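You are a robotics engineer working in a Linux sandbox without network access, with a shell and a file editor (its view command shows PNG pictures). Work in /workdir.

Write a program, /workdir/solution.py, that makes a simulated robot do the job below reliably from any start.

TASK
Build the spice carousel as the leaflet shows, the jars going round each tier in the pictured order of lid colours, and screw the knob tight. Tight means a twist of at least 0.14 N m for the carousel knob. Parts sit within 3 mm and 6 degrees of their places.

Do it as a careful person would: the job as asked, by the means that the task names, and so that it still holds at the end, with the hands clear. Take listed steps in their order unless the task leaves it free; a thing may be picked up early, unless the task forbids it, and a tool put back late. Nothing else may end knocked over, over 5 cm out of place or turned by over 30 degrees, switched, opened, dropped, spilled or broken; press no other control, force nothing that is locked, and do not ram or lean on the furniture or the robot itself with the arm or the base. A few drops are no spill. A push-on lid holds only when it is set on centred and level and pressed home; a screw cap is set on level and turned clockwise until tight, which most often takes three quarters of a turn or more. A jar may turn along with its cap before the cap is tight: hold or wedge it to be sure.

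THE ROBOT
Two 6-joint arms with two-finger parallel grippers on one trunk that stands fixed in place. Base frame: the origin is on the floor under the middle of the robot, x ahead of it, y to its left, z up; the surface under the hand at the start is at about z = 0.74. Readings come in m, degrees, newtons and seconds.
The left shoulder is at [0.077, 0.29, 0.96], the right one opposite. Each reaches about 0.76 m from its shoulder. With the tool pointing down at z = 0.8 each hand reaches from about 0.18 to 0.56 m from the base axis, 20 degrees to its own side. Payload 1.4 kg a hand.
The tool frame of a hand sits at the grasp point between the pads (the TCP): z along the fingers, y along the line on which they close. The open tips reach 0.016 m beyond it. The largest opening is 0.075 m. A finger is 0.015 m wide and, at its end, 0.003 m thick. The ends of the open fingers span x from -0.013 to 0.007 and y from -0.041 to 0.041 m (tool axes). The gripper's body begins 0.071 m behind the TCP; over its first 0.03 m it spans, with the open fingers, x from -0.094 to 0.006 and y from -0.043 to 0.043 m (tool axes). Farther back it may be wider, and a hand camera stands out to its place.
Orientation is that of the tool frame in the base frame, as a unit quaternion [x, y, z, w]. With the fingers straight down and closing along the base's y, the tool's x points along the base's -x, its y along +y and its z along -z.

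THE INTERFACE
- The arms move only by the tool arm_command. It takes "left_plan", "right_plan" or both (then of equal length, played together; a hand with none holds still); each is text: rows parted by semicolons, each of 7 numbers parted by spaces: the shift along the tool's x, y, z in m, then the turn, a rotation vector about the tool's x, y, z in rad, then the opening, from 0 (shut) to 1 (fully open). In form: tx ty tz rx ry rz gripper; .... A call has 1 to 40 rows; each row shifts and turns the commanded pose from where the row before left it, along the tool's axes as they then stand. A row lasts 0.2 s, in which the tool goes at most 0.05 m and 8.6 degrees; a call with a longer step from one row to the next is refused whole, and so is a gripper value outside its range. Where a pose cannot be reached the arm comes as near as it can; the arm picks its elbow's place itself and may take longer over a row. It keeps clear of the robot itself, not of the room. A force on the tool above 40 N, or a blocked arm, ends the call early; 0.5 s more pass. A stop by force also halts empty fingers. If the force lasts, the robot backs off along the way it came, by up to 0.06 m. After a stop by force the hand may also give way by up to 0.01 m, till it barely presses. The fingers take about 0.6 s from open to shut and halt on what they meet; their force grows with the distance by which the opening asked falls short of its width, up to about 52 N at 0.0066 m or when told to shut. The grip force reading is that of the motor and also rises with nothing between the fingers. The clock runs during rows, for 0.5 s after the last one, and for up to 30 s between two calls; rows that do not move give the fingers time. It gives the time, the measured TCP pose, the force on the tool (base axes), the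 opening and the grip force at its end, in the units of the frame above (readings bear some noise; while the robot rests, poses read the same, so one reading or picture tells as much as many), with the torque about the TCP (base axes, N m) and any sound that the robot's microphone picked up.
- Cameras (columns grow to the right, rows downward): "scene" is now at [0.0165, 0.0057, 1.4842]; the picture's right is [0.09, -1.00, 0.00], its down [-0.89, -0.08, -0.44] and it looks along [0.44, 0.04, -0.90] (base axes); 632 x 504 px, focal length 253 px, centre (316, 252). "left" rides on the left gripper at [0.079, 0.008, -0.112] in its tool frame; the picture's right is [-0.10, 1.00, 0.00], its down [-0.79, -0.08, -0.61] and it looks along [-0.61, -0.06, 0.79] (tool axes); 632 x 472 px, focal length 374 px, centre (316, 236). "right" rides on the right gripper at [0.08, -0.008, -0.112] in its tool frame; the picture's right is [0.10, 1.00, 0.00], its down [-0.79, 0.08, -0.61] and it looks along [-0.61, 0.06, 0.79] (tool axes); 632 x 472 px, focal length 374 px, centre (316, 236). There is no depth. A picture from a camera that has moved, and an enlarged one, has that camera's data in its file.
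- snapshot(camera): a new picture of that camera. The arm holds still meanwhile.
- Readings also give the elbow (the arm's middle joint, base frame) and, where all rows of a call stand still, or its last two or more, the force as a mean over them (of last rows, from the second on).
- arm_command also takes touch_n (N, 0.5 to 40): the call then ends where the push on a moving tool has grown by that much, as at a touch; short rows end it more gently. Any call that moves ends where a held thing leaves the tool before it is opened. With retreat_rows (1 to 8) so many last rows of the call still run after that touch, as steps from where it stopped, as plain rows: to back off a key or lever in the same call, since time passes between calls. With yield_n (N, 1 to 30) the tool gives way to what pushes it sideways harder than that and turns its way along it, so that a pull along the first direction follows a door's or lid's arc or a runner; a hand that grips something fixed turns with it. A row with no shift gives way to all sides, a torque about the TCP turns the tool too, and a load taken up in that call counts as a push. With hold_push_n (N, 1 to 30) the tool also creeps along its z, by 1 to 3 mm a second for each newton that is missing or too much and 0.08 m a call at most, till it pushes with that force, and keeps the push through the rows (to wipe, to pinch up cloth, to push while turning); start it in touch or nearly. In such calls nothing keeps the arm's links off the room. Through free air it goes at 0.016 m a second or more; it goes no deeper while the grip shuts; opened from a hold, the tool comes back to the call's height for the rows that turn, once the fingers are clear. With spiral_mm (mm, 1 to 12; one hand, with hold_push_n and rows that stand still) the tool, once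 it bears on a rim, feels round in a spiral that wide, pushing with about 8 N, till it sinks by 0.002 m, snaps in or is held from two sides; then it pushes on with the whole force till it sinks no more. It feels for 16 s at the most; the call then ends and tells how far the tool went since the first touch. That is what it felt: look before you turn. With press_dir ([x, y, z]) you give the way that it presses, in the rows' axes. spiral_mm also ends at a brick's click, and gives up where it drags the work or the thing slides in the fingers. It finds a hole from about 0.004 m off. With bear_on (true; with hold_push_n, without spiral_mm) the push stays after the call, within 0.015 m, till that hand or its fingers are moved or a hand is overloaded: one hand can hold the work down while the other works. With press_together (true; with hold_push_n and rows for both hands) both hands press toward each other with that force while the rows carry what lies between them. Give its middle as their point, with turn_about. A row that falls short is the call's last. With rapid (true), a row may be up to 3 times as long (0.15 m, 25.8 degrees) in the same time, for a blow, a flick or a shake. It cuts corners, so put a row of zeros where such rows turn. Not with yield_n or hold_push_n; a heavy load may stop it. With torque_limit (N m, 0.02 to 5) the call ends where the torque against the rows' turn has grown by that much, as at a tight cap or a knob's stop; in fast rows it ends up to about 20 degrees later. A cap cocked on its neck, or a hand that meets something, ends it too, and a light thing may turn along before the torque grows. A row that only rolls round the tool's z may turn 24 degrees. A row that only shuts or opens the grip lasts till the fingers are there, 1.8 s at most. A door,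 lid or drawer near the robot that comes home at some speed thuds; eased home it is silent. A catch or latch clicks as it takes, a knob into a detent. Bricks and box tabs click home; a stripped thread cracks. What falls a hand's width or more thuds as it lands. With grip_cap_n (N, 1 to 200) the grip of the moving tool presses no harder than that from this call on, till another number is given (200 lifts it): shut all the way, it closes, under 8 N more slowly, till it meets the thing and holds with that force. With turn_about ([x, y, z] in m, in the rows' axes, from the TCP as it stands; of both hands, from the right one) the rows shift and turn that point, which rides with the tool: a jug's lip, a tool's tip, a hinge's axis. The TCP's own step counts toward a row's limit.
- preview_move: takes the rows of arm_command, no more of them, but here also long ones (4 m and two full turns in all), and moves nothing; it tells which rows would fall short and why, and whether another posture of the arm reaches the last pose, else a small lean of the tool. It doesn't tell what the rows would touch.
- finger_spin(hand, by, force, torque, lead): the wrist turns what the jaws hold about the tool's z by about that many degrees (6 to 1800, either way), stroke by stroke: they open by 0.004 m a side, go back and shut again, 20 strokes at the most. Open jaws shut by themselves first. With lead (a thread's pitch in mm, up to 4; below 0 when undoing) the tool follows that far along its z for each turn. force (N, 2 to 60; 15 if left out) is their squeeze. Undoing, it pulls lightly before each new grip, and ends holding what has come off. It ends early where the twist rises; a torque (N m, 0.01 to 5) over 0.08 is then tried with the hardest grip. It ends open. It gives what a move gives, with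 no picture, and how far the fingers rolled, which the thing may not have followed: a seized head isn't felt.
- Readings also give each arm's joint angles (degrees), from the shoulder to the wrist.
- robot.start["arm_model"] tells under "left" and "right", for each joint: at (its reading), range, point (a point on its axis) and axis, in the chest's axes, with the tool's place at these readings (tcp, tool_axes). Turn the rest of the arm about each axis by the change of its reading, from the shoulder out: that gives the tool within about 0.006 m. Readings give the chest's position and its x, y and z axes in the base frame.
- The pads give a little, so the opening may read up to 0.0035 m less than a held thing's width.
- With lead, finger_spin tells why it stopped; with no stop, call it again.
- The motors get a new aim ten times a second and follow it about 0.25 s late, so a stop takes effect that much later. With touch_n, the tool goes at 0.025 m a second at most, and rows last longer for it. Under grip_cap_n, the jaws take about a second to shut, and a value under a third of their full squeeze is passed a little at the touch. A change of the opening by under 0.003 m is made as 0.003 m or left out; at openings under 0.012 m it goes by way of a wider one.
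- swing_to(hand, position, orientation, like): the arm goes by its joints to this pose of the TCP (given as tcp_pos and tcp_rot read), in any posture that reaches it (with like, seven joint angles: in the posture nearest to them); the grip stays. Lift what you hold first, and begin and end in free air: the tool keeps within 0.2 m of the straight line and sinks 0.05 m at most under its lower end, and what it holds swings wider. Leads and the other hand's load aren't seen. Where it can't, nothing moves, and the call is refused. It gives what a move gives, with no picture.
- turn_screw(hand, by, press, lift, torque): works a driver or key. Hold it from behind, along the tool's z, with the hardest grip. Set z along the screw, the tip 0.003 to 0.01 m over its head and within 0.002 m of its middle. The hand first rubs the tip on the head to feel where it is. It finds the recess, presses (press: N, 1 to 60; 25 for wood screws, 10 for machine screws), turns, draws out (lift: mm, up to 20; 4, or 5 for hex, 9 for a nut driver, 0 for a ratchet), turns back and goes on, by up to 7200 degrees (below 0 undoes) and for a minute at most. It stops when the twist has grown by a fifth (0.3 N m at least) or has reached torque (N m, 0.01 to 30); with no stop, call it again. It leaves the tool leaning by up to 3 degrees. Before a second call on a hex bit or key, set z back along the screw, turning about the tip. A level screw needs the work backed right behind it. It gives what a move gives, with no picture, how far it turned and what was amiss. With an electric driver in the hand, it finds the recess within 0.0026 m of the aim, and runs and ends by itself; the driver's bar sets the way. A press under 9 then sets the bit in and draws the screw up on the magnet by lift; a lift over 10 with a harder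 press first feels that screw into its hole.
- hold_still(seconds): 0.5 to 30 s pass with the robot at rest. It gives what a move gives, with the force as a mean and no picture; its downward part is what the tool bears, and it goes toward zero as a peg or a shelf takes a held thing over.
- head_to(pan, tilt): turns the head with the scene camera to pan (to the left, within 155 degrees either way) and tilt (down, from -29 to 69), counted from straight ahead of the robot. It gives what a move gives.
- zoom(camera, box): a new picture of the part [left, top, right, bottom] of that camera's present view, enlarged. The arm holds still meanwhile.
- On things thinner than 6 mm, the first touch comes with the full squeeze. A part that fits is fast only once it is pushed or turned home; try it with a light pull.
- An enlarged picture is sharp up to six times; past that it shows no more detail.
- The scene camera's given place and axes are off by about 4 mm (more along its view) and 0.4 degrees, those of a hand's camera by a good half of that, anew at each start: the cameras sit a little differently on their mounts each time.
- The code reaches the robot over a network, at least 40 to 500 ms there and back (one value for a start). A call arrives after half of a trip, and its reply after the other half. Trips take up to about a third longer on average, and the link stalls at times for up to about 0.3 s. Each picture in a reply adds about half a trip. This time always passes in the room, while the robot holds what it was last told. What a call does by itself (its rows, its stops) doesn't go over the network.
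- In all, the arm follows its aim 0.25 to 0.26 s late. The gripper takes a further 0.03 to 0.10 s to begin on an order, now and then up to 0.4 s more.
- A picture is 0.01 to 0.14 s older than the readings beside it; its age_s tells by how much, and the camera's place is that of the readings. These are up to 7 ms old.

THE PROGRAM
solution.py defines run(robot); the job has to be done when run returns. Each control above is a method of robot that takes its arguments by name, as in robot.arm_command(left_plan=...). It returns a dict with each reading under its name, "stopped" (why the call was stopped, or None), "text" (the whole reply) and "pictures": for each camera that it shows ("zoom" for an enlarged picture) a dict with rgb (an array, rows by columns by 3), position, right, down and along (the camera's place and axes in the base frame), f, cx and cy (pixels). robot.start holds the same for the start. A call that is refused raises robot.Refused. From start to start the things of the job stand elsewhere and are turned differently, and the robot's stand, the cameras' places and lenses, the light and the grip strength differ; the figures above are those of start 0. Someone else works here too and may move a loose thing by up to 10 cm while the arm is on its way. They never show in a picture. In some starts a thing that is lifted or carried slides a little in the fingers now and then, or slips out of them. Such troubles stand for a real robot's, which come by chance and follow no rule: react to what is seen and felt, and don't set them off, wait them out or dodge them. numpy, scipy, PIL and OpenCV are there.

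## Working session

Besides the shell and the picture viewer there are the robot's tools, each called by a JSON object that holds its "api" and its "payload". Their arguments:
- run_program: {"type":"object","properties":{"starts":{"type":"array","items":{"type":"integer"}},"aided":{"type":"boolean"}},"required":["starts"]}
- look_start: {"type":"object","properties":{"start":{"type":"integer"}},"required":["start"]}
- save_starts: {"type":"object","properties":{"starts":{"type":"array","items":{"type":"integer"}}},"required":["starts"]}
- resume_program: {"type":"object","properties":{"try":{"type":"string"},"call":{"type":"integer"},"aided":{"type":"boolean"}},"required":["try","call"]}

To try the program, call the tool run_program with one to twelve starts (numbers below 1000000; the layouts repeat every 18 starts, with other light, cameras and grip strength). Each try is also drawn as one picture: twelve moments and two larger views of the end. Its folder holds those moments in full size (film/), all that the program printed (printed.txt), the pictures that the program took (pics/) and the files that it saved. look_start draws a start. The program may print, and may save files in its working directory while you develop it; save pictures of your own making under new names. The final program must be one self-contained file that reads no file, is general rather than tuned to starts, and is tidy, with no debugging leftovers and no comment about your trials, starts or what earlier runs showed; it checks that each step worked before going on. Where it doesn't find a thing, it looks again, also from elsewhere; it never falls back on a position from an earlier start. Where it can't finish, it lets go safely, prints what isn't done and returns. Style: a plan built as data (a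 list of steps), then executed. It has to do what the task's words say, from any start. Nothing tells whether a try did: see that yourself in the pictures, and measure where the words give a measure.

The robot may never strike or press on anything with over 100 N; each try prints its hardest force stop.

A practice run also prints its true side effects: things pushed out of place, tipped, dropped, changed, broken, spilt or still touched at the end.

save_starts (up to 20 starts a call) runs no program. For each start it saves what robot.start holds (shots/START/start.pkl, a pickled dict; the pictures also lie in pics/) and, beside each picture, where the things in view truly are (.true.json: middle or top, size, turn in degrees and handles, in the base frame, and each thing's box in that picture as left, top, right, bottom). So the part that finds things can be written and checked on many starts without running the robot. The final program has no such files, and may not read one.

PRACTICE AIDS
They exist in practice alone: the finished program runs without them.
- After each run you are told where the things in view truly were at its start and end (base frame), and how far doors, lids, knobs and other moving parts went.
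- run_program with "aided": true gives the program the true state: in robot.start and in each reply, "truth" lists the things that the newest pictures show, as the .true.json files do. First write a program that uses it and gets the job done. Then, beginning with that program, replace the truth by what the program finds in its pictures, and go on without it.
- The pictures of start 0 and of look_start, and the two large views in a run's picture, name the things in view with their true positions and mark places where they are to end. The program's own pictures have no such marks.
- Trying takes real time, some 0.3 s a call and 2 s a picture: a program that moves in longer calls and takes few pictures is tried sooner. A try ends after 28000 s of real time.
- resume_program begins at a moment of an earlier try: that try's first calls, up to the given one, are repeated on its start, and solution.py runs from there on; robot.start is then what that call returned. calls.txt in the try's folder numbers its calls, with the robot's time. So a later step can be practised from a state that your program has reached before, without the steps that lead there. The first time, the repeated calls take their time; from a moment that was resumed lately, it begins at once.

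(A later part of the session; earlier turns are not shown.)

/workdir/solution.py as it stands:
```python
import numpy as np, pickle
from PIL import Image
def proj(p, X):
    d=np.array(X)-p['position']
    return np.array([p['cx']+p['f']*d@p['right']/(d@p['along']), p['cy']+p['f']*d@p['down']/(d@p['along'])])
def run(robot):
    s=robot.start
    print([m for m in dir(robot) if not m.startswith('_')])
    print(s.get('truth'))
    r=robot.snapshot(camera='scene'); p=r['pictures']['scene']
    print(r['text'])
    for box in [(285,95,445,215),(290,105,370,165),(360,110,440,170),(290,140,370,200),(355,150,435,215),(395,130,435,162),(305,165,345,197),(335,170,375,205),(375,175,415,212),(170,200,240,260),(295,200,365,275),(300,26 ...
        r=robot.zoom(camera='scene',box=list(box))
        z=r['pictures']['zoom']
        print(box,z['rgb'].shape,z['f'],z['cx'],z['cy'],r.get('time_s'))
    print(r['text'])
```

{"api": "run_program", "payload": {"starts": [7], "aided": true}}

```text
start 7: the program ran to its end; ended at 4 s after 14 calls; force stops 0; side effects: none; picture: runs/003_start7/film.png
truly, at the start (base frame, m): carousel foot middle [0.48, 0.03, 0.834], turned -90.0 degrees; jar turntable middle [0.499, 0.446, 0.76], turned 92.0 degrees; brass collar middle [0.563, 0.198, 0.746], turned 49.0 degrees; jar turntable middle [0.526, -0.363, 0.76], turned 79.0 degrees; brass collar middle [0.404, 0.152, 0.746], turned -171.0 degrees; spacer tube middle [0.345, 0.272, 0.765], turned -142.0 degrees; chili jar middle [0.44, 0.28, 0.774], turned -4.0 degrees; paprika jar middle [0.451, -0.189, 0.774], turned -111.0 degrees; turmeric jar middle [0.426, 0.217, 0.774], turned -169.0 degrees; cumin jar middle [0.607, -0.051, 0.774], turned 1.0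 degrees; pepper jar middle [0.328, -0.1, 0.774], turned 32.0 degrees; garlic jar middle [0.493, 0.165, 0.774], turned -7.0 degrees; oregano jar middle [0.291, -0.251, 0.774], turned -61.0 degrees; mint jar middle [0.69, 0.249, 0.774], turned 59.0 degrees; thyme jar middle [0.564, -0.153, 0.774], turned -157.0 degrees; sumac jar middle [0.321, 0.152, 0.774], turned 81.0 degrees
truly, at the end (base frame, m): carousel foot middle [0.48, 0.03, 0.834], turned -90.0 degrees; jar turntable middle [0.499, 0.446, 0.76], turned 92.0 degrees; brass collar middle [0.563, 0.198, 0.746], turned 49.0 degrees; jar turntable middle [0.526, -0.363, 0.76], turned 79.0 degrees; brass collar middle [0.404, 0.152, 0.746], turned -171.0 degrees; spacer tube middle [0.345, 0.272, 0.765], turned -142.0 degrees; chili jar middle [0.44, 0.28, 0.774], turned -4.0 degrees; paprika jar middle [0.451, -0.189, 0.774], turned -111.0 degrees; turmeric jar middle [0.426, 0.217, 0.774], turned -169.0 degrees; cumin jar middle [0.607, -0.051, 0.774], turned 1.0 degrees; pepper jar middle [0.328, -0.1, 0.774], turned 32.0 degrees; garlic jar middle [0.493, 0.165, 0.774], turned -7.0 degrees; oregano jar middle [0.291, -0.251, 0.774], turned -61.0 degrees; mint jar middle [0.69, 0.249, 0.774], turned 59.0 degrees; thyme jar middle [0.564, -0.153, 0.774], turned -157.0 degrees; sumac jar middle [0.321, 0.152, 0.774], turned 81.0 degrees
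ss collar', 'centre': [0.404, 0.152, 0.746], 'size': [0.028, 0.027, 0.012], 'yaw': -171.0, 'tilt': 0, 'foot_top_z': [0.74, 0.752]}, {'name': 'spacer tube', 'centre': [0.345, 0.272, 0.765], 'size': [0.024, 0.023, 0.05], 'yaw': -142.0, 'tilt': 0, 'foot_top_z': [0.74, 0.79]}, {'name': 'chili jar', 'centre': [0.44, 0.28, 0.774], 'size': [0.04, 0.04, 0.068], 'yaw': -4.0, 'tilt': 0, 'foot_top_z': [0.74, 0.808]}, {'name': 'paprika jar', 'centre': [0.451, -0.189, 0.774], 'size': [0.04, 0.04, 0.068], 'yaw': -111.0, 'tilt': 0, 'foot_top_z': [0.74, 0.808]}, {'name': 'turmeric jar', 'centre': [0.426, 0.217, 0.774], 'size': [0.04, 0.04, 0.068], 'yaw': -169.0, 'tilt': 0, 'foot_top_z': [0.74, 0.808]}, {'name': 'cumin jar', 'centre': [0.607, -0.051, 0.774], 'size': [0.04, 0.04, 0.068], 'yaw': 1.0, 'tilt': 0, 'foot_top_z': [0.74, 0.808]}, {'name': 'pepper jar', 'centre': [0.328, -0.1, 0.774], 'size': [0.04, 0.04, 0.068], 'yaw': 32.0, 'tilt': 0, 'foot_top_z': [0.74, 0.808]}, {'name': 'garlic jar', 'centre': [0.493, 0.165, 0.774], 'size': [0.04, 0.04, 0.068], 'yaw': -7.0, 'tilt': 0, 'foot_top_z': [0.74, 0.808]}, {'name': 'oregano jar', 'centre': [0.291, -0.251, 0.774], 'size': [0.04, 0.04, 0.068], 'yaw': -61.0, 'tilt': 0, 'foot_top_z': [0.74, 0.808]}, {'name': 'mint jar', 'centre': [0.69, 0.249, 0.774], 'size': [0.04, 0.04, 0.068], 'yaw': 59.0, 'tilt': 0, 'foot_top_z': [0.74, 0.808]}, {'name': 'thyme jar', 'centre': [0.564, -0.153, 0.774], 'size': [0.04, 0.04, 0.068], 'yaw': -157.0, 'tilt': 0, 'foot_top_z': [0.74, 0.808]}, {'name': 'sumac jar', 'centre': [0.321, 0.152, 0.774], 'size': [0.04, 0.04, 0.068], 'yaw': 81.0, 'tilt': 0, 'foot_top_z': [0.74, 0.808]}]
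taken
(285, 95, 445, 215) (504, 632, 3) 1063.9 122.4 635.2 None
(290, 105, 370, 165) (504, 632, 3) 2127.7 205.4 1176.3 None
(360, 110, 440, 170) (504, 632, 3) 2127.7 -347.6 1136.8 None
(290, 140, 370, 200) (504, 632, 3) 2127.7 205.4 899.8 None
(355, 150, 435, 215) (504, 632, 3) 2088.4 -296.6 790.9 None
(395, 130, 435, 162) (504, 632, 3) 4242.0 -1243.2 1921.5 None
(305, 165, 345, 197) (504, 632, 3) 4242.0 174.2 1370.2 None
(335, 170, 375, 205) (504, 632, 3) 3878.4 -245.6 1180.8 None
(375, 175, 415, 212) (504, 632, 3) 3668.8 -760.1 1048.9 None
(170, 200, 240, 260) (504, 632, 3) 2262.4 1248.4 436.8 None
(295, 200, 365, 275) (504, 632, 3) 1809.9 221.9 349.4 None
(300, 265, 360, 310) (504, 632, 3) 2837.0 168.5 -121.9 None
(230, 235, 290, 300) (504, 632, 3) 2088.4 750.2 131.8 None
7.75 times; it has an f, cx and cy of its own
```

```bash
cd /workdir; ls runs/003_start7 runs/003_start7/pics; head -c 900 runs/003_start7/printed.txt; cat runs/003_start7/calls.txt | head -5; cat > mont.py <<'EOF'
import sys
from PIL import Image, ImageDraw
def mont(files,out,cols=3,scale=1.0):
    ims=[Image.open(f).convert('RGB') for f in files]
    w=int(max(i.width for i in ims)*scale);h=int(max(i.height for i in ims)*scale)
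    W=Image.new('RGB',(w*cols,h*((len(ims)+cols-1)//cols)))
    for j,i in enumerate(ims):
        i=i.resize((int(i.width*scale),int(i.height*scale)),Image.LANCZOS)
        ImageDraw.Draw(i).text((3,3),files[j].split('/')[-1],fill=(255,0,255))
        W.paste(i,((j%cols)*w,(j//cols)*h))
    W.save(out)
if __name__=='__main__':
    mont(sys.argv[4:],sys.argv[1],int(sys.argv[2]),float(sys.argv[3]))
EOF
f=($(ls runs/003_start7/pics/*zoom*.png)); python3 mont.py /tmp/a.png 3 1 ${f[@]:0:9};  python3 mont.py /tmp/b.png 2 1 ${f[@]:9:4}
```

```text
runs/003_start7:
calls.txt
film
film.png
pics
printed.txt
solution.py

runs/003_start7/pics:
000_left.json
000_left.png
000_right.json
000_right.png
000_scene.json
000_scene.png
001_scene.json
001_scene.png
002_zoom.json
002_zoom.png
003_zoom.json
003_zoom.png
004_zoom.json
004_zoom.png
005_zoom.json
005_zoom.png
006_zoom.json
006_zoom.png
007_zoom.json
007_zoom.png
008_zoom.json
008_zoom.png
009_zoom.json
009_zoom.png
010_zoom.json
010_zoom.png
011_zoom.json
011_zoom.png
012_zoom.json
012_zoom.png
013_zoom.json
013_zoom.png
014_zoom.json
014_zoom.png
['Refused', 'start']
[{'name': 'carousel foot', 'centre': [0.48, 0.03, 0.834], 'size': [0.152, 0.152, 0.187], 'yaw': -90.0, 'tilt': 0, 'foot_top_z': [0.74, 0.927]}, {'name': 'jar turntable', 'centre': [0.499, 0.446, 0.76], 'size': [0.17, 0.17, 0.04], 'yaw': 92.0, 'tilt': 0, 'foot_top_z': [0.74, 0.78]}, {'name': 'brass collar', 'centre': [0.563, 0.198, 0.746], 'size': [0.028, 0.027, 0.012], 'yaw': 49.0, 'tilt': 0, 'foot_top_z': [0.74, 0.752]}, {'name': 'jar turntable', 'centre': [0.526, -0.363, 0.76], 'size': [0.17, 0.17, 0.04], 'yaw': 79.0, 'tilt': 0, 'foot_top_z': [0.74, 0.78]}, {'name': 'brass collar', 'centre': [0.404, 0.152, 0.746], 'size': [0.028, 0.027, 0.012], 'yaw': -171.0, 'tilt':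 0, 'foot_top_z': [0.74, 0.752]}, {'name': 'spacer tube', 'centre': [0.345, 0.272, 0.765], 'size': [0.024, 0.023, 0.05], 'yaw': -142.0, 'tilt': 0, 'foot_top_z': [0.74, 0.79]}, {'name': 'chili jar', 'cen1 0.1 s snapshot
2 0.4 s zoom
3 0.7 s zoom
4 0.9 s zoom
5 1.2 s zoom
```

View /tmp/a.png

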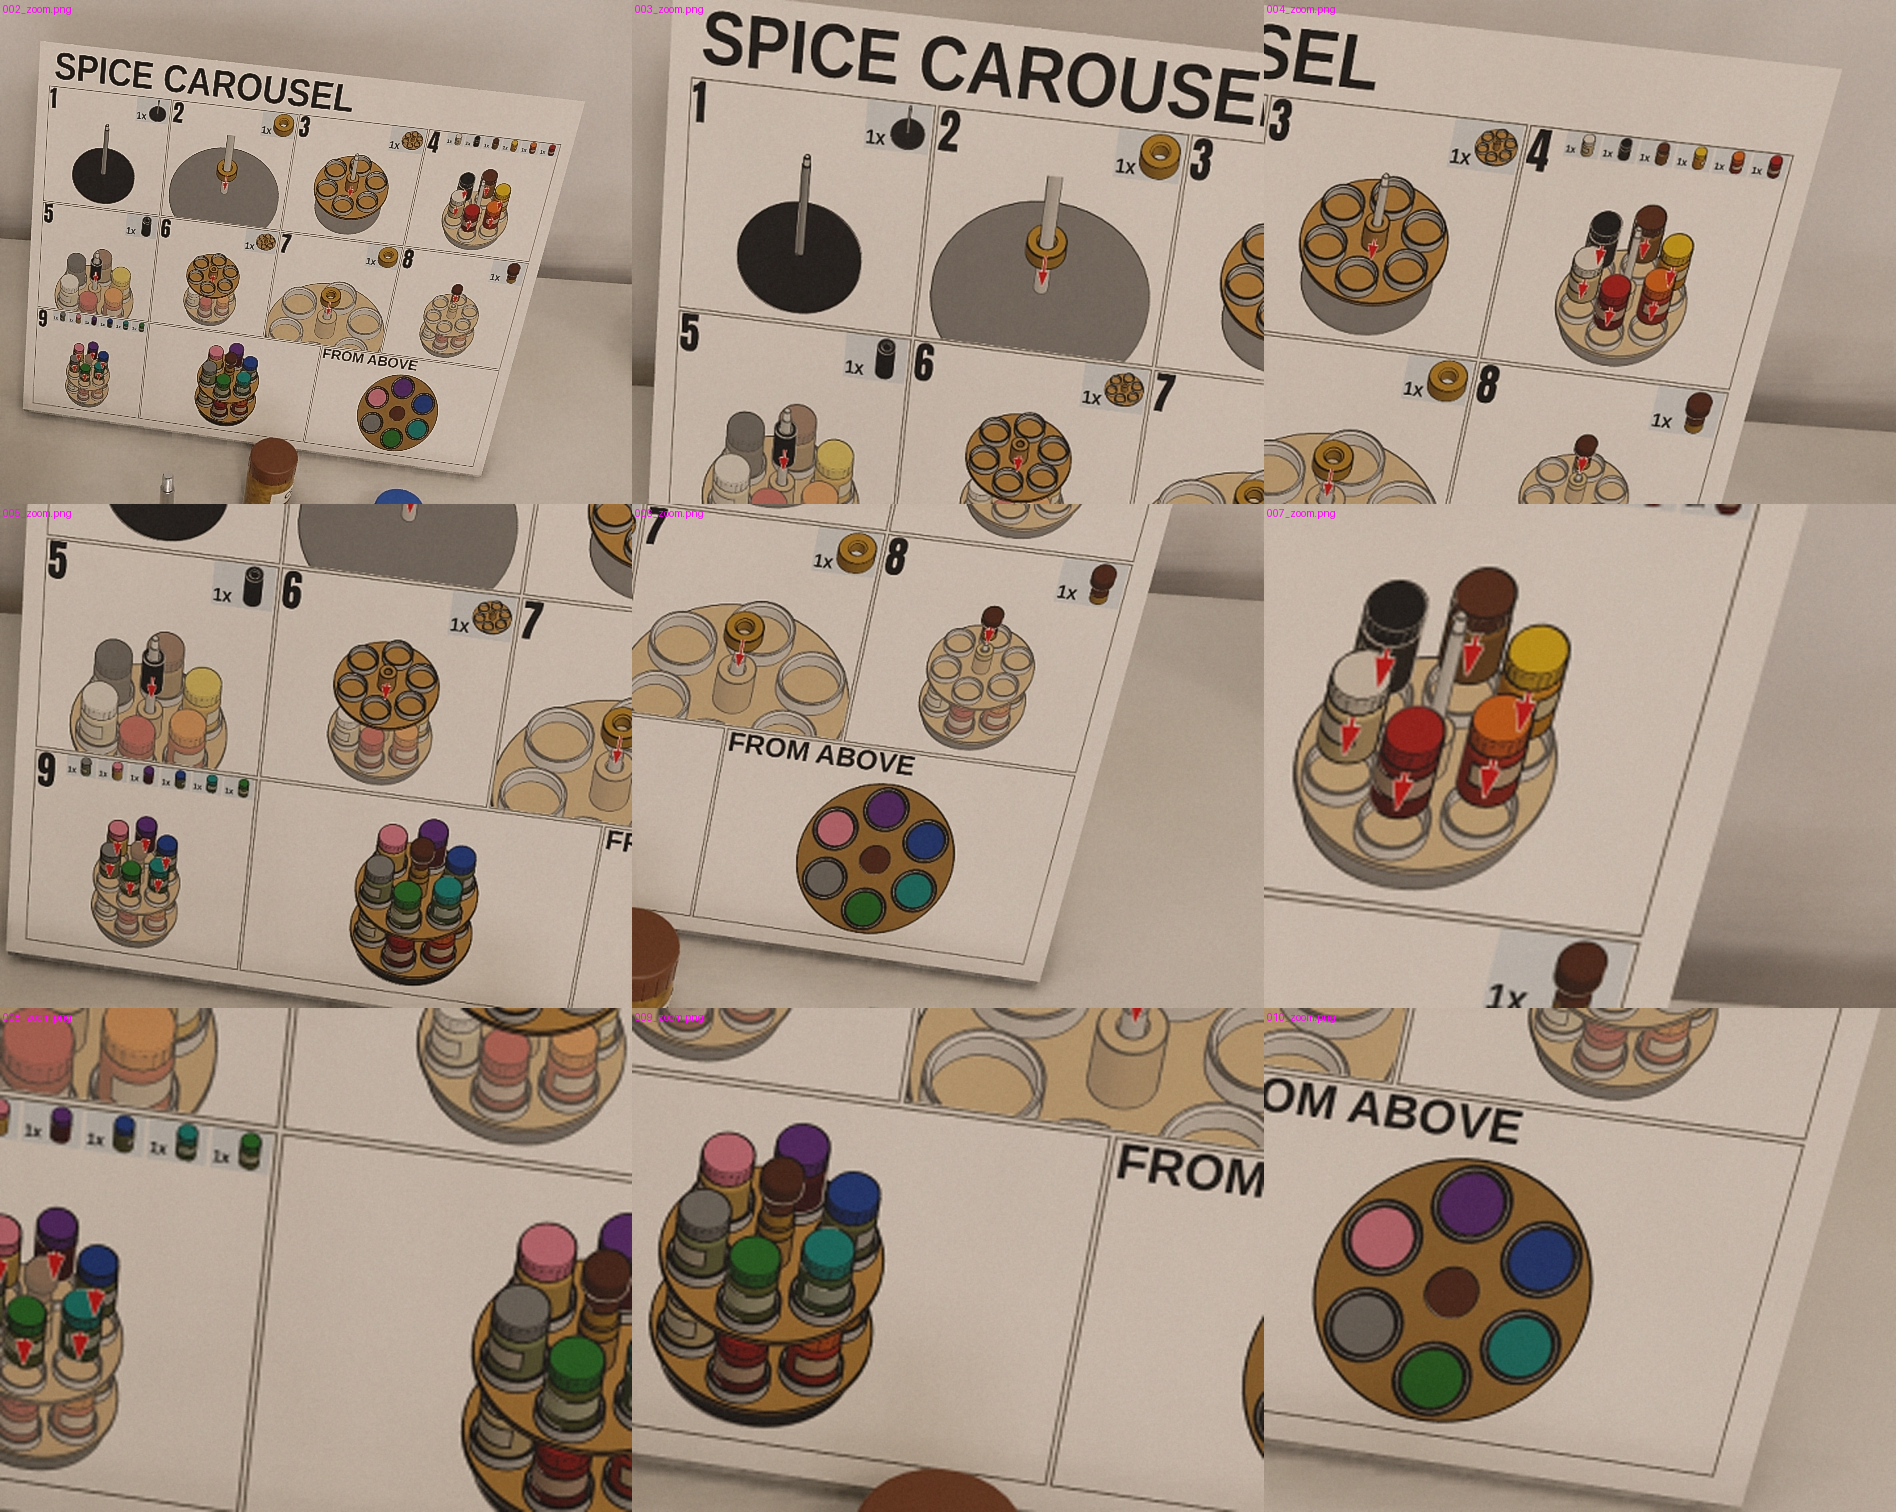

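View /tmp/b.png

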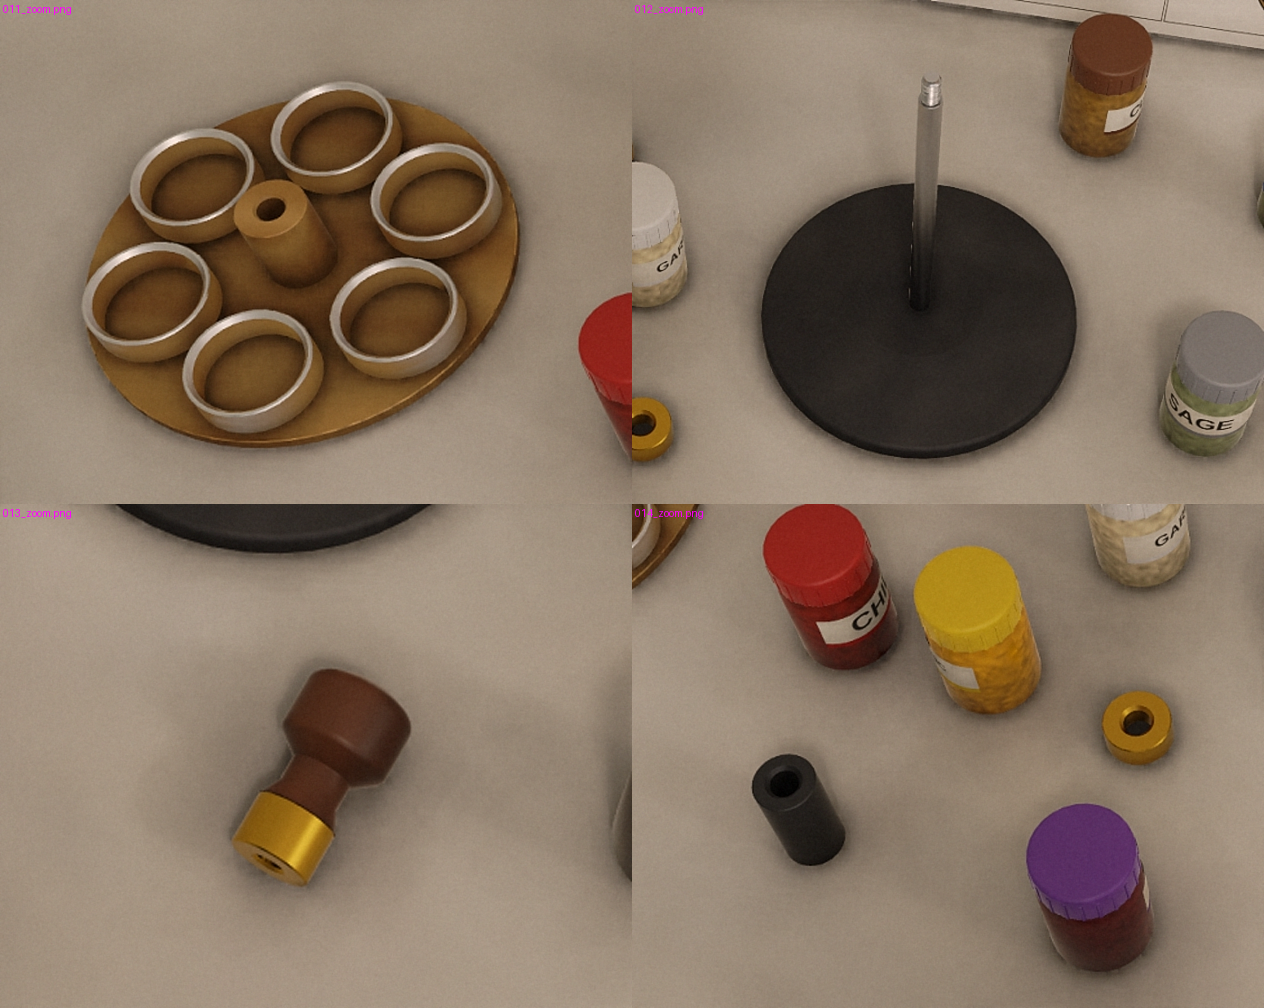

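```bash
cd /workdir; cat > t1.py <<'EOF'
import pickle, numpy as np
from scipy.spatial.transform import Rotation as Rot
np.set_printoptions(precision=4,suppress=True,linewidth=150)
S=[pickle.load(open(f'shots/{i}/start.pkl','rb')) for i in range(18)]
def fk(m,q,pts=False):
    R=np.eye(3);t=np.zeros(3);P=[];A=[]
    for i in range(7):
        a=np.array(m['axis'][i]);p=np.array(m['point'][i])
        P.append(R@p+t);A.append(R@a)
        if np.linalg.norm(a)<.5: continue
        r=Rot.from_rotvec(a/np.linalg.norm(a)*np.radians(q[i]-m['at'][i])).as_matrix()
        t=R@(p-r@p)+t;R=R@r
    if pts: return np.array(P),np.array(A),R@np.array(m['tcp'])+t,R@np.array(m['tool_axes']).T
    return R@np.array(m['tcp'])+t,R@np.array(m['tool_axes']).T
for h in ['left','right']:
    for s in S[:8]:
        p,R=fk(S[0]['arm_model'][h],s['arm_model'][h]['at'])
        print(h,(p-s['arm_model'][h]['tcp'])*1000,(p+[0,0,.96]-s[h+'_tcp_pos'])*1000, np.degrees((Rot.from_matrix(R)*Rot.from_quat(s[h+'_tcp_rot']).inv()).as_rotvec()), s['chest position'])
    for s in S[:2]:
        for x in fk(s['arm_model'][h],[0,0,0,90,90,90,0],True): print(x)
    for s in S[:5]:
        R=Rot.from_quat(s[h+'_tcp_rot']).as_matrix();c=s['pictures'][h]
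        print(R.T@(c['position']-s[h+'_tcp_pos']),R.T@c['right'],R.T@c['along'])
EOF
python3 t1.py
```

```text
left [0. 0. 0.] [-0.1  0.3  0. ] [-0.0712  0.0978  0.06  ] [-0.0001, -0.0, 0.9601]
left [-0.0188  0.0976 -0.0456] [-0.1188  0.0976 -0.0456] [-0.0593  0.0121  0.0046] [0.0, -0.0001, 0.9598]
left [ 0.0483  0.1113 -0.0431] [-0.0517  0.1113 -0.1431] [0.0056 0.0401 0.0498] [0.0, -0.0, 0.9599]
left [ 0.0626  0.0538 -0.0374] [ 0.1626 -0.1462 -0.2374] [-0.0603  0.0138  0.0156] [0.0001, 0.0, 0.9599]
left [ 0.0854  0.048  -0.1032] [-0.1146  0.248  -0.1032] [-0.0575  0.0448 -0.0132] [-0.0001, 0.0002, 0.96]
left [ 0.0439  0.0826 -0.005 ] [ 0.1439  0.1826 -0.005 ] [-0.057   0.0241 -0.0315] [0.0002, -0.0002, 0.96]
left [ 0.0471 -0.0081  0.0253] [ 0.1471 -0.2081 -0.0747] [ 0.0039  0.017  -0.0051] [-0.0, -0.0, 0.9599]
left [-0.0094  0.0513  0.0151] [-0.1094  0.1513 -0.0849] [0.004  0.0348 0.0297] [0.0001, 0.0, 0.9601]
[[ 0.06    0.3    -0.0409]
 [ 0.08    0.3     0.    ]
 [ 0.08    0.3     0.    ]
 [ 0.0801  0.3     0.264 ]
 [ 0.325   0.3     0.324 ]
 [ 0.3644  0.3     0.25  ]
 [ 0.325   0.3     0.2147]]
[[ 0.      0.     -1.    ]
 [-0.0001  1.      0.    ]
 [ 0.      0.      0.    ]
 [-0.0001  1.     -0.    ]
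 [-0.0001  1.      0.    ]
 [ 1.      0.0001 -0.    ]
 [ 0.      0.      1.    ]]
[0.281  0.3001 0.0837]
[[-1.     -0.0002 -0.    ]
 [-0.0001  1.     -0.    ]
 [ 0.     -0.     -1.    ]]
[[ 0.06    0.3    -0.0409]
 [ 0.08    0.3     0.    ]
 [ 0.08    0.3     0.    ]
 [ 0.08    0.2999  0.264 ]
 [ 0.325   0.3     0.3239]
 [ 0.3645  0.3     0.25  ]
 [ 0.325   0.3     0.2146]]
[[ 0.      0.     -1.    ]
 [-0.      1.      0.    ]
 [ 0.      0.      0.    ]
 [-0.      1.     -0.    ]
 [-0.      1.     -0.    ]
 [ 1.      0.      0.0001]
 [-0.0001 -0.0001  1.    ]]
[0.2811 0.3    0.0837]
[[-1.     -0.      0.0001]
 [-0.      1.      0.0001]
 [-0.      0.     -1.    ]]
[ 0.0802  0.0076 -0.1128] [-0.0968  0.9954  0.0018] [-0.6078 -0.0606  0.7918]
[ 0.0793  0.0069 -0.1126] [-0.0985  0.9951  0.002 ] [-0.6099 -0.062   0.7901]
[ 0.0792  0.0087 -0.1127] [-0.0967  0.9952 -0.0013] [-0.6096 -0.0582  0.7906]
[ 0.0784  0.0071 -0.1125] [-0.0969  0.9953  0.0022] [-0.6089 -0.0611  0.7909]
[ 0.0791  0.0091 -0.1129] [-0.0975  0.9952  0.0038] [-0.6083 -0.0626  0.7913]
right [0. 0. 0.] [0.  0.2 0.2] [ 0.0039 -0.1175  0.0172] [-0.0001, -0.0, 0.9601]
right [-0.0256 -0.0322  0.0679] [ 0.0744 -0.0322  0.2679] [-0.0378 -0.0041 -0.0757] [0.0, -0.0001, 0.9598]
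right [ 0.0195  0.0033 -0.0246] [ 0.0195  0.2033 -0.0246] [ 0.0256  0.0746 -0.0195] [0.0, -0.0, 0.9599]
right [0.0806 0.0113 0.0711] [-0.0194  0.2113  0.0711] [ 0.0155  0.0444 -0.028 ] [0.0001, 0.0, 0.9599]
right [0.0641 0.0291 0.0498] [0.1641 0.1291 0.0498] [0.0217 0.0071 0.0376] [-0.0001, 0.0002, 0.96]
right [-0.0121 -0.0289  0.0001] [-0.0121 -0.0289  0.0001] [ 0.0023 -0.0345  0.0293] [0.0002, -0.0002, 0.96]
right [-0.004   0.0444  0.0725] [-0.004   0.1444 -0.1275] [ 0.0339 -0.043  -0.0091] [-0.0, -0.0, 0.9599]
right [0.0941 0.0153 0.0239] [0.0941 0.2153 0.1239] [-0.0669  0.0009  0.0132] [0.0001, 0.0, 0.9601]
[[ 0.06   -0.3    -0.0409]
 [ 0.08   -0.3     0.    ]
 [ 0.08   -0.3     0.    ]
 [ 0.08   -0.3     0.264 ]
 [ 0.3251 -0.3     0.324 ]
 [ 0.3645 -0.3     0.2501]
 [ 0.325  -0.3     0.2147]]
[[ 0.      0.      1.    ]
 [ 0.      1.      0.    ]
 [ 0.      0.      0.    ]
 [ 0.      1.      0.    ]
 [ 0.      1.      0.    ]
 [-1.      0.      0.0001]
 [-0.0001 -0.0001 -1.    ]]
[ 0.281  -0.3     0.0838]
[[-1.      0.     -0.0001]
 [ 0.      1.     -0.0001]
 [ 0.     -0.0001 -1.    ]]
[[ 0.06   -0.3    -0.0409]
 [ 0.08   -0.3    -0.    ]
 [ 0.08   -0.3    -0.    ]
 [ 0.08   -0.2999  0.264 ]
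 [ 0.325  -0.3     0.324 ]
 [ 0.3645 -0.3     0.25  ]
 [ 0.325  -0.3     0.2147]]
[[ 0.      0.      1.    ]
 [-0.      1.      0.    ]
 [ 0.      0.      0.    ]
 [-0.      1.      0.    ]
 [-0.      1.      0.    ]
 [-1.     -0.     -0.0001]
 [ 0.0001  0.0001 -1.    ]]
[ 0.2811 -0.2999  0.0837]
[[-1.     -0.      0.0001]
 [ 0.      1.      0.0001]
 [-0.0001  0.     -1.    ]]
[ 0.0801 -0.0085 -0.1119] [0.0974 0.9952 0.0004] [-0.6108  0.0595  0.7895]
[ 0.0788 -0.0076 -0.1127] [0.0951 0.9955 0.0018] [-0.6102  0.0569  0.7901]
[ 0.08   -0.0073 -0.1124] [ 0.0972  0.9953 -0.0016] [-0.6089  0.0608  0.7908]
[ 0.0788 -0.0071 -0.1125] [0.0973 0.9953 0.0008] [-0.6085  0.0588  0.7913]
[ 0.0798 -0.007  -0.1122] [0.0984 0.9951 0.0015] [-0.6087  0.059   0.7913]
```

```bash
mkdir -p /workdir/src /workdir/exp; cd /workdir; cat > src/kin0.py <<'EOF'
import numpy as np, pickle
from scipy.spatial.transform import Rotation as Rot
np.set_printoptions(precision=4,suppress=True,linewidth=170)
def rv(v): return Rot.from_rotvec(v).as_matrix()
def logr(R): return Rot.from_matrix(R).as_rotvec()
def tool_rot(yaw,tilt):
    y,t=np.radians([yaw,tilt]);c,s=np.cos(y),np.sin(y)
    return np.array([[-np.cos(t)*c,-s,np.sin(t)*c],[-np.cos(t)*s,c,np.sin(t)*s],[-np.sin(t),0,-np.cos(t)]])
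def pose(r,h): return np.array(r[h+'_tcp_pos']),Rot.from_quat(r[h+'_tcp_rot']).as_matrix()
def rows_to(p0,R0,p1,R1,g,step=0.04,ang=7.5,extra=0):
    w=logr(R0.T@R1);n=max(1,int(np.ceil(max(np.linalg.norm(p1-p0)/step,np.degrees(np.linalg.norm(w))/ang))))
    rows=[]
    for i in range(n):
        R=R0@rv(w*i/n)
        rows.append(list(R.T@(p1-p0)/n)+list(w/n)+[g])
    rows+=[[0]*6+[g]]*extra
    return ';'.join(' '.join('%.6f'%v for v in r) for r in rows)
EOF
cat > exp/e1.py <<'EOF'
def run(robot):
    s=robot.start;h='right'
    p,R=pose(s,h)
    def go(p1,R1,g=1,extra=0,**k):
        nonlocal p,R
        r=robot.arm_command(**{h+'_plan':rows_to(p,R,np.array(p1),R1,g,extra=extra)},**k)
        p,R=np.array(p1),R1
        pm,Rm=pose(r,h)
        print('t',r['time_s'],'cmd',p,'err mm',(pm-p)*1000,'deg',np.degrees(logr(Rm@R.T)),'F',r[h+'_wrist_force'],r[h+'_torque'],r['stopped'],list(r['pictures']))
        return r
    r=go(p,R);print(r['text']);print(r.keys())
    go(p,R);go(p,R)
    R1=tool_rot(0,20)
    go([.4,-.25,.93],R1)
    go(p,R);go(p,R)
    for ax in range(3):
        for sg in [1,1,1,1,1,1,-1,-1,-1,-1,-1,-1]:
            go(p+np.eye(3)[ax]*.002*sg,R)
    go([.5,-.3,.9],tool_rot(30,30))
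    go([.4,-.25,.93],R1)
    go([.3,-.2,.98],tool_rot(-30,0))
    r=go([.4,-.25,.93],R1)
    print(robot.preview_move(right_plan='0 0 0.4 0 0 0 1')['text'])
    r=robot.snapshot(camera='right');print(r.keys(),r['truth'][:2])
    r=robot.hold_still(seconds=0.5);print(r['text'])
    r=robot.head_to(pan=-20,tilt=60);print(r['text'],list(r['pictures']))
EOF
cat src/kin0.py exp/e1.py > solution.py
```

```text
(no output)
```

{"api": "run_program", "payload": {"starts": [7], "aided": true}}

```text
start 7: the program ran to its end; ended at 49 s after 50 calls; force stops 0; side effects: none; picture: runs/004_start7/film.png
truly, at the start (base frame, m): carousel foot middle [0.48, 0.03, 0.834], turned -90.0 degrees; jar turntable middle [0.499, 0.446, 0.76], turned 92.0 degrees; brass collar middle [0.563, 0.198, 0.746], turned 49.0 degrees; jar turntable middle [0.526, -0.363, 0.76], turned 79.0 degrees; brass collar middle [0.404, 0.152, 0.746], turned -171.0 degrees; spacer tube middle [0.345, 0.272, 0.765], turned -142.0 degrees; chili jar middle [0.44, 0.28, 0.774], turned -4.0 degrees; paprika jar middle [0.451, -0.189, 0.774], turned -111.0 degrees; turmeric jar middle [0.426, 0.217, 0.774], turned -169.0 degrees; cumin jar middle [0.607, -0.051, 0.774], turned 1.0 degrees; pepper jar middle [0.328, -0.1, 0.774], turned 32.0 degrees; garlic jar middle [0.493, 0.165, 0.774], turned -7.0 degrees; oregano jar middle [0.291, -0.251, 0.774], turned -61.0 degrees; mint jar middle [0.69, 0.249, 0.774], turned 59.0 degrees; thyme jar middle [0.564, -0.153, 0.774], turned -157.0 degrees; sumac jar middle [0.321, 0.152, 0.774], turned 81.0 degrees
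truly, at the end (base frame, m): carousel foot middle [0.48, 0.03, 0.834], turned -90.0 degrees; jar turntable middle [0.499, 0.446, 0.76], turned 92.0 degrees; brass collar middle [0.563, 0.198, 0.746], turned 49.0 degrees; jar turntable middle [0.526, -0.363, 0.76], turned 79.0 degrees; brass collar middle [0.404, 0.152, 0.746], turned -171.0 degrees; spacer tube middle [0.345, 0.272, 0.765], turned -142.0 degrees; chili jar middle [0.44, 0.28, 0.774], turned -4.0 degrees; paprika jar middle [0.451, -0.189, 0.774], turned -111.0 degrees; turmeric jar middle [0.426, 0.217, 0.774], turned -169.0 degrees; cumin jar middle [0.607, -0.051, 0.774], turned 1.0 degrees; pepper jar middle [0.328, -0.1, 0.774], turned 32.0 degrees; garlic jar middle [0.493, 0.165, 0.774], turned -7.0 degrees; oregano jar middle [0.291, -0.251, 0.774], turned -61.0 degrees; mint jar middle [0.69, 0.249, 0.774], turned 59.0 degrees; thyme jar middle [0.564, -0.153, 0.774], turned -157.0 degrees; sumac jar middle [0.321, 0.152, 0.774], turned 81.0 degrees
.7] deg [ 0.1527  1.     -0.2059] F [3.2, 1.7, 1.2] [0.03, 0.05, 0.0] None []
t 40.4 cmd [ 0.5 -0.3  0.9] err mm [-11.1  -2.5  -3.4] deg [-0.4875  1.7799 -2.7018] F [-4.0, 1.2, -2.1] [0.0, 0.08, -0.07] None []
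t 42.1 cmd [ 0.4  -0.25  0.93] err mm [ 9.4  2.5 -0.5] deg [ 0.5578 -1.2039  2.7739] F [4.3, 0.2, 0.2] [0.01, -0.06, 0.05] None []
t 43.8 cmd [ 0.3  -0.2   0.98] err mm [ 4.2 -3.9 -9.8] deg [-1.2772  0.1049  1.983 ] F [-0.4, -0.4, -3.2] [-0.07, -0.06, 0.02] None []
t 45.6 cmd [ 0.4  -0.25  0.93] err mm [-1.7  4.6  7.2] deg [ 0.6701 -0.0359 -1.1614] F [-0.3, 0.5, 2.3] [0.02, 0.06, -0.02] None []
every row is in reach
dict_keys(['stopped', 'text', 'taken', 'truth', 'pictures']) [{'name': 'carousel foot', 'centre': [0.48, 0.03, 0.834], 'size': [0.152, 0.152, 0.187], 'yaw': -90.0, 'tilt': 0, 'foot_top_z': [0.74, 0.927]}, {'name': 'jar turntable', 'centre': [0.499, 0.446, 0.76], 'size': [0.17, 0.17, 0.04], 'yaw': 92.0, 'tilt': 0, 'foot_top_z': [0.74, 0.78]}]
time_s: 47.2
left_tcp_pos: [0.2342, 0.4947, 0.9863]
left_tcp_rot: [-0.006, 1.0, 0.002, 0.0]
left_wrist_force: [0.5, -0.3, -0.7]
left_mean force: [0.25, 0.02, 0.01]
left_torque: [-0.01, -0.02, 0.02]
left_width: 0.0749
left_finger_force: 0.1
left_joint angles: [-41.7, 4.3, 0.0, 98.7, 76.8, 90.2, -41.0]
left_elbow: [0.09, 0.327, 1.2231]
right_tcp_pos: [0.401, -0.246, 0.9366]
right_tcp_rot: [0.002, 0.984, 0.003, 0.18]
right_wrist_force: [0.8, 0.8, 1.7]
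right_mean force: [0.84, 0.96, 1.78]
right_torque: [-0.02, 0.05, -0.05]
right_width: 0.0749
right_finger_force: 0.0
right_joint angles: [9.3, 7.2, 0.0, 106.8, 45.4, 93.0, 9.0]
right_elbow: [0.1118, -0.2911, 1.2218]
chest position: [0.0001, 0.0, 0.9601]
chest axes: [[1.0, 0.0, 0.0], [0.0, 1.0, 0.0], [0.0, 0.0, 1.0]]
head pan, tilt: [6.0, 59.1]
time_s: 48.7
left_tcp_pos: [0.2342, 0.4947, 0.9863]
left_tcp_rot: [-0.006, 1.0, 0.002, 0.0]
left_wrist_force: [0.8, -0.4, 0.0]
left_torque: [-0.03, 0.03, 0.0]
left_width: 0.0749
left_finger_force: 0.1
left_joint angles: [-41.7, 4.3, 0.0, 98.7, 76.8, 90.2, -41.0]
left_elbow: [0.09, 0.327, 1.2231]
right_tcp_pos: [0.4009, -0.2461, 0.9364]
right_tcp_rot: [0.003, 0.984, 0.003, 0.18]
right_wrist_force: [0.7, 1.3, 1.9]
right_torque: [0.01, 0.07, -0.05]
right_width: 0.0749
right_finger_force: 0.1
right_joint angles: [9.3, 7.2, 0.0, 106.8, 45.4, 93.0, 9.0]
right_elbow: [0.1118, -0.2911, 1.2218]
chest position: [0.0001, 0.0, 0.9601]
chest axes: [[1.0, 0.0, 0.0], [0.0, 1.0, 0.0], [0.0, 0.0, 1.0]]
head pan, tilt: [-19.9, 60.1] []
```

```bash
cd /workdir; cat runs/004*/printed.txt | cut -c1-260
```

```text
t 0.8 cmd [ 0.2842 -0.4237  0.9575] err mm [0.  0.1 0. ] deg [0. 0. 0.] F [0.1, 0.1, -1.0] [0.01, -0.01, 0.02] None []
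time_s: 0.8
left_tcp_pos: [0.2341, 0.4947, 0.9863]
left_tcp_rot: [-0.006, 1.0, 0.002, 0.0]
left_wrist_force: [-0.1, 0.4, 0.8]
left_mean force: [0.07, -0.2, 0.14]
left_torque: [0.01, 0.05, -0.01]
left_width: 0.0749
left_finger_force: 0.1
left_joint angles: [-41.7, 4.3, 0.0, 98.7, 76.8, 90.2, -41.0]
left_elbow: [0.09, 0.327, 1.2231]
right_tcp_pos: [0.2842, -0.4236, 0.9575]
right_tcp_rot: [0.007, 1.0, 0.003, -0.009]
right_wrist_force: [0.1, 0.1, -1.0]
right_mean force: [0.09, -0.3, -0.3]
right_torque: [0.01, -0.01, 0.02]
right_width: 0.0749
right_finger_force: 0.0
right_joint angles: [-24.7, 6.3, 0.0, 103.2, 71.5, 90.2, -23.9]
right_elbow: [0.105, -0.3201, 1.222]
right joints allow a turn about the tool's z of: [150.0, -90.0]
chest position: [0.0001, 0.0, 0.9601]
chest axes: [[1.0, 0.0, 0.0], [0.0, 1.0, 0.0], [0.0, 0.0, 1.0]]
head pan, tilt: [6.0, 59.1]
dict_keys(['stopped', 'text', 'time_s', 'left_tcp_pos', 'left_tcp_rot', 'left_wrist_force', 'left_mean force', 'left_torque', 'left_width', 'left_finger_force', 'left_joint angles', 'left_elbow', 'right_tcp_pos', 'right_tcp_rot', 'right_wrist_force', 'right_me
t 1.8 cmd [ 0.2842 -0.4237  0.9575] err mm [0.  0.1 0. ] deg [0. 0. 0.] F [0.0, -0.3, 0.3] [-0.03, 0.02, 0.0] None []
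t 2.7 cmd [ 0.2842 -0.4237  0.9575] err mm [0.  0.1 0. ] deg [0. 0. 0.] F [-1.0, 0.7, -1.0] [0.02, 0.02, -0.01] None []
t 4.6 cmd [ 0.4  -0.25  0.93] err mm [-6.5  1.2  7.2] deg [0.7901 0.7738 2.1171] F [-1.1, -0.6, 1.1] [-0.02, 0.03, 0.07] None []
t 5.5 cmd [ 0.4  -0.25  0.93] err mm [-1.8  1.6  7.8] deg [ 0.6907 -0.2816  0.7038] F [-0.2, -0.5, 1.2] [-0.01, 0.06, 0.07] None []
t 6.4 cmd [ 0.4  -0.25  0.93] err mm [-1.8  1.6  7.8] deg [ 0.7106 -0.2816  0.5909] F [0.1, -1.4, 1.1] [-0.02, 0.08, 0.04] None []
t 7.3 cmd [ 0.402 -0.25   0.93 ] err mm [-3.9  1.   6.6] deg [ 0.5973 -0.0359  0.5706] F [-1.2, -1.1, 1.3] [0.03, 0.07, 0.06] None []
t 8.2 cmd [ 0.404 -0.25   0.93 ] err mm [-5.4  1.   3.9] deg [0.5977 0.3027 0.5709] F [-1.9, -0.5, -0.2] [0.04, 0.04, 0.03] None []
t 9.0 cmd [ 0.406 -0.25   0.93 ] err mm [-7.2  1.1  3. ] deg [0.4849 0.4157 0.5511] F [-3.2, -0.7, -0.2] [0.0, 0.08, 0.01] None []
t 9.9 cmd [ 0.408 -0.25   0.93 ] err mm [-9.4  1.  -0.7] deg [0.4848 1.     0.5511] F [-3.3, -0.8, -0.6] [0.0, 0.08, 0.01] None []
t 10.8 cmd [ 0.41 -0.25  0.93] err mm [-9.8  0.6 -1.3] deg [0.372  1.113  0.5312] F [-4.8, -1.0, -0.9] [0.02, 0.04, 0.07] None []
t 11.7 cmd [ 0.412 -0.25   0.93 ] err mm [-9.2  1.2 -0.8] deg [0.3918 1.     0.4183] F [-4.4, -0.3, -1.7] [0.05, 0.05, 0.04] None []
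t 12.6 cmd [ 0.41 -0.25  0.93] err mm [-7.   1.3 -0.7] deg [0.3918 0.8869 0.4182] F [-2.7, 0.5, -1.0] [0.03, 0.07, 0.02] None []
t 13.5 cmd [ 0.408 -0.25   0.93 ] err mm [-5.   1.4 -0.6] deg [0.4847 0.8869 0.551 ] F [-0.9, -0.8, -0.2] [0.0, 0.08, 0.06] None []
t 14.4 cmd [ 0.406 -0.25   0.93 ] err mm [-3.1  1.4 -0.6] deg [0.4847 0.8869 0.551 ] F [1.2, -0.1, -0.1] [0.06, 0.07, 0.01] None []
t 15.2 cmd [ 0.404 -0.25   0.93 ] err mm [-1.1  1.5 -0.5] deg [0.4847 0.8869 0.551 ] F [2.2, 0.7, 0.9] [0.03, 0.04, 0.03] None []
t 16.1 cmd [ 0.402 -0.25   0.93 ] err mm [ 0.   1.9 -1.5] deg [0.352 1.    0.644] F [4.3, 0.3, 1.6] [0.02, 0.07, 0.04] None []
t 17.0 cmd [ 0.4  -0.25  0.93] err mm [ 0.1  1.5 -3. ] deg [0.3518 1.2448 0.6436] F [5.5, 0.4, 0.2] [0.04, 0.07, 0.04] None []
t 17.9 cmd [ 0.4   -0.248  0.93 ] err mm [-0.3 -0.1 -2.8] deg [0.239  1.3579 0.6238] F [3.9, 1.1, 0.1] [-0.01, 0.05, 0.08] None []
t 18.8 cmd [ 0.4   -0.246  0.93 ] err mm [-0.5 -0.3 -3.3] deg [0.239  1.3579 0.6238] F [3.8, -0.4, 0.1] [0.03, 0.04, 0.08] None []
t 19.8 cmd [ 0.4   -0.244  0.93 ] err mm [-0.7 -0.9 -3.2] deg [0.239  1.3579 0.6238] F [3.3, 0.0, 0.8] [0.03, 0.06, 0.0] None []
t 20.7 cmd [ 0.4   -0.242  0.93 ] err mm [-1.1  0.  -3.1] deg [0.2191 1.3579 0.7367] F [3.9, -0.3, 0.6] [-0.02, 0.03, 0.07] None []
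t 21.6 cmd [ 0.4  -0.24  0.93] err mm [-1.4 -0.9 -3.1] deg [0.239  1.3579 0.6238] F [1.7, 0.0, -0.9] [0.03, 0.03, 0.04] None []
t 22.6 cmd [ 0.4   -0.238  0.93 ] err mm [-1.5 -1.4 -3.3] deg [0.239  1.2448 0.6237] F [2.3, -0.7, 1.0] [0.01, 0.06, 0.06] None []
t 23.4 cmd [ 0.4  -0.24  0.93] err mm [-1.5  0.4 -3.3] deg [0.2589 1.2448 0.5109] F [1.9, -0.3, 0.6] [0.02, 0.07, 0.03] None []
t 24.3 cmd [ 0.4   -0.242  0.93 ] err mm [-1.4  1.3 -3.2] deg [0.2788 1.2448 0.3981] F [2.5, -0.1, 0.8] [0.01, 0.07, 0.03] None []
t 25.2 cmd [ 0.4   -0.244  0.93 ] err mm [-1.4  2.8 -3. ] deg [0.2986 1.2448 0.2853] F [2.9, 1.9, 0.4] [0.05, 0.06, 0.02] None []
t 26.1 cmd [ 0.4   -0.246  0.93 ] err mm [-1.2  3.3 -3.3] deg [0.3384 1.2448 0.0597] F [3.0, 1.2, 0.6] [0.06, 0.04, -0.03] None []
t 27.0 cmd [ 0.4   -0.248  0.93 ] err mm [-0.7  3.6 -3.3] deg [ 0.2654  1.2448 -0.1858] F [3.9, 2.0, 1.0] [-0.01, 0.06, -0.03] None []
t 27.9 cmd [ 0.4  -0.25  0.93] err mm [-0.6  3.5 -3.3] deg [ 0.1725  1.2448 -0.3185] F [3.5, 2.3, 0.4] [0.0, 0.07, -0.06] None []
t 28.8 cmd [ 0.4   -0.25   0.932] err mm [-0.6  3.4 -5.2] deg [ 0.1526  1.2448 -0.2057] F [2.8, 1.0, -0.3] [0.04, 0.02, -0.04] None []
t 29.7 cmd [ 0.4   -0.25   0.934] err mm [-0.6  3.4 -7.1] deg [ 0.1526  1.2448 -0.2057] F [2.4, 0.6, -0.9] [0.01, -0.01, -0.04] None []
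t 30.6 cmd [ 0.4   -0.25   0.936] err mm [-0.6  3.3 -9. ] deg [ 0.1526  1.2448 -0.2057] F [1.2, 1.1, -1.0] [0.0, -0.03, -0.07] None []
t 31.5 cmd [ 0.4   -0.25   0.938] err mm [ -1.    3.2 -10.9] deg [ 0.1526  1.3579 -0.2058] F [0.7, 0.9, -1.9] [0.07, -0.07, -0.02] None []
t 32.4 cmd [ 0.4  -0.25  0.94] err mm [ -2.6   3.1 -12.3] deg [ 0.1526  1.4709 -0.2058] F [0.0, 0.6, -2.6] [0.0, -0.07, -0.03] None []
t 33.3 cmd [ 0.4   -0.25   0.942] err mm [ -3.6   2.6 -14.1] deg [ 0.0597  1.8104 -0.3387] F [0.4, 1.1, -2.8] [0.04, -0.03, -0.04] None []
t 34.2 cmd [ 0.4  -0.25  0.94] err mm [ -3.8   2.5 -11.9] deg [ 0.0597  1.8104 -0.3387] F [0.0, 1.5, -2.8] [0.05, -0.03, -0.03] None []
t 35.1 cmd [ 0.4   -0.25   0.938] err mm [-3.7  2.5 -9.9] deg [ 0.0597  1.8104 -0.3387] F [1.4, 0.7, -2.0] [0.02, 0.0, -0.04] None []
t 36.0 cmd [ 0.4   -0.25   0.936] err mm [-3.6  2.4 -7.8] deg [ 0.0398  1.8104 -0.2258] F [1.7, 0.9, 0.4] [0.02, 0.03, -0.06] None []
t 37.0 cmd [ 0.4   -0.25   0.934] err mm [-3.1  2.4 -5.8] deg [ 0.0398  1.6972 -0.2258] F [1.1, 1.9, -0.4] [0.01, 0.03, -0.04] None []
t 37.8 cmd [ 0.4   -0.25   0.932] err mm [-1.9  2.6 -3.7] deg [ 0.1526  1.3579 -0.2058] F [3.1, 1.6, 0.7] [0.0, 0.08, -0.07] None []
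t 38.7 cmd [ 0.4  -0.25  0.93] err mm [-0.2  2.7 -1.7] deg [ 0.1527  1.     -0.2059] F [3.2, 1.7, 1.2] [0.03, 0.05, 0.0] None []
t 40.4 cmd [ 0.5 -0.3  0.9] err mm [-11.1  -2.5  -3.4] deg [-0.4875  1.7799 -2.7018] F [-4.0, 1.2, -2.1] [0.0, 0.08, -0.07] None []
t 42.1 cmd [ 0.4  -0.25  0.93] err mm [ 9.4  2.5 -0.5] deg [ 0.5578 -1.2039  2.7739] F [4.3, 0.2, 0.2] [0.01, -0.06, 0.05] None []
t 43.8 cmd [ 0.3  -0.2   0.98] err mm [ 4.2 -3.9 -9.8] deg [-1.2772  0.1049  1.983 ] F [-0.4, -0.4, -3.2] [-0.07, -0.06, 0.02] None []
t 45.6 cmd [ 0.4  -0.25  0.93] err mm [-1.7  4.6  7.2] deg [ 0.6701 -0.0359 -1.1614] F [-0.3, 0.5, 2.3] [0.02, 0.06, -0.02] None []
every row is in reach
dict_keys(['stopped', 'text', 'taken', 'truth', 'pictures']) [{'name': 'carousel foot', 'centre': [0.48, 0.03, 0.834], 'size': [0.152, 0.152, 0.187], 'yaw': -90.0, 'tilt': 0, 'foot_top_z': [0.74, 0.927]}, {'name': 'jar turntable', 'centre': [0.499, 0.446, 0.76
time_s: 47.2
left_tcp_pos: [0.2342, 0.4947, 0.9863]
left_tcp_rot: [-0.006, 1.0, 0.002, 0.0]
left_wrist_force: [0.5, -0.3, -0.7]
left_mean force: [0.25, 0.02, 0.01]
left_torque: [-0.01, -0.02, 0.02]
left_width: 0.0749
left_finger_force: 0.1
left_joint angles: [-41.7, 4.3, 0.0, 98.7, 76.8, 90.2, -41.0]
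left_elbow: [0.09, 0.327, 1.2231]
right_tcp_pos: [0.401, -0.246, 0.9366]
right_tcp_rot: [0.002, 0.984, 0.003, 0.18]
right_wrist_force: [0.8, 0.8, 1.7]
right_mean force: [0.84, 0.96, 1.78]
right_torque: [-0.02, 0.05, -0.05]
right_width: 0.0749
right_finger_force: 0.0
right_joint angles: [9.3, 7.2, 0.0, 106.8, 45.4, 93.0, 9.0]
right_elbow: [0.1118, -0.2911, 1.2218]
chest position: [0.0001, 0.0, 0.9601]
chest axes: [[1.0, 0.0, 0.0], [0.0, 1.0, 0.0], [0.0, 0.0, 1.0]]
head pan, tilt: [6.0, 59.1]
time_s: 48.7
left_tcp_pos: [0.2342, 0.4947, 0.9863]
left_tcp_rot: [-0.006, 1.0, 0.002, 0.0]
left_wrist_force: [0.8, -0.4, 0.0]
left_torque: [-0.03, 0.03, 0.0]
left_width: 0.0749
left_finger_force: 0.1
left_joint angles: [-41.7, 4.3, 0.0, 98.7, 76.8, 90.2, -41.0]
left_elbow: [0.09, 0.327, 1.2231]
right_tcp_pos: [0.4009, -0.2461, 0.9364]
right_tcp_rot: [0.003, 0.984, 0.003, 0.18]
right_wrist_force: [0.7, 1.3, 1.9]
right_torque: [0.01, 0.07, -0.05]
right_width: 0.0749
right_finger_force: 0.1
right_joint angles: [9.3, 7.2, 0.0, 106.8, 45.4, 93.0, 9.0]
right_elbow: [0.1118, -0.2911, 1.2218]
chest position: [0.0001, 0.0, 0.9601]
chest axes: [[1.0, 0.0, 0.0], [0.0, 1.0, 0.0], [0.0, 0.0, 1.0]]
head pan, tilt: [-19.9, 60.1] []
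```

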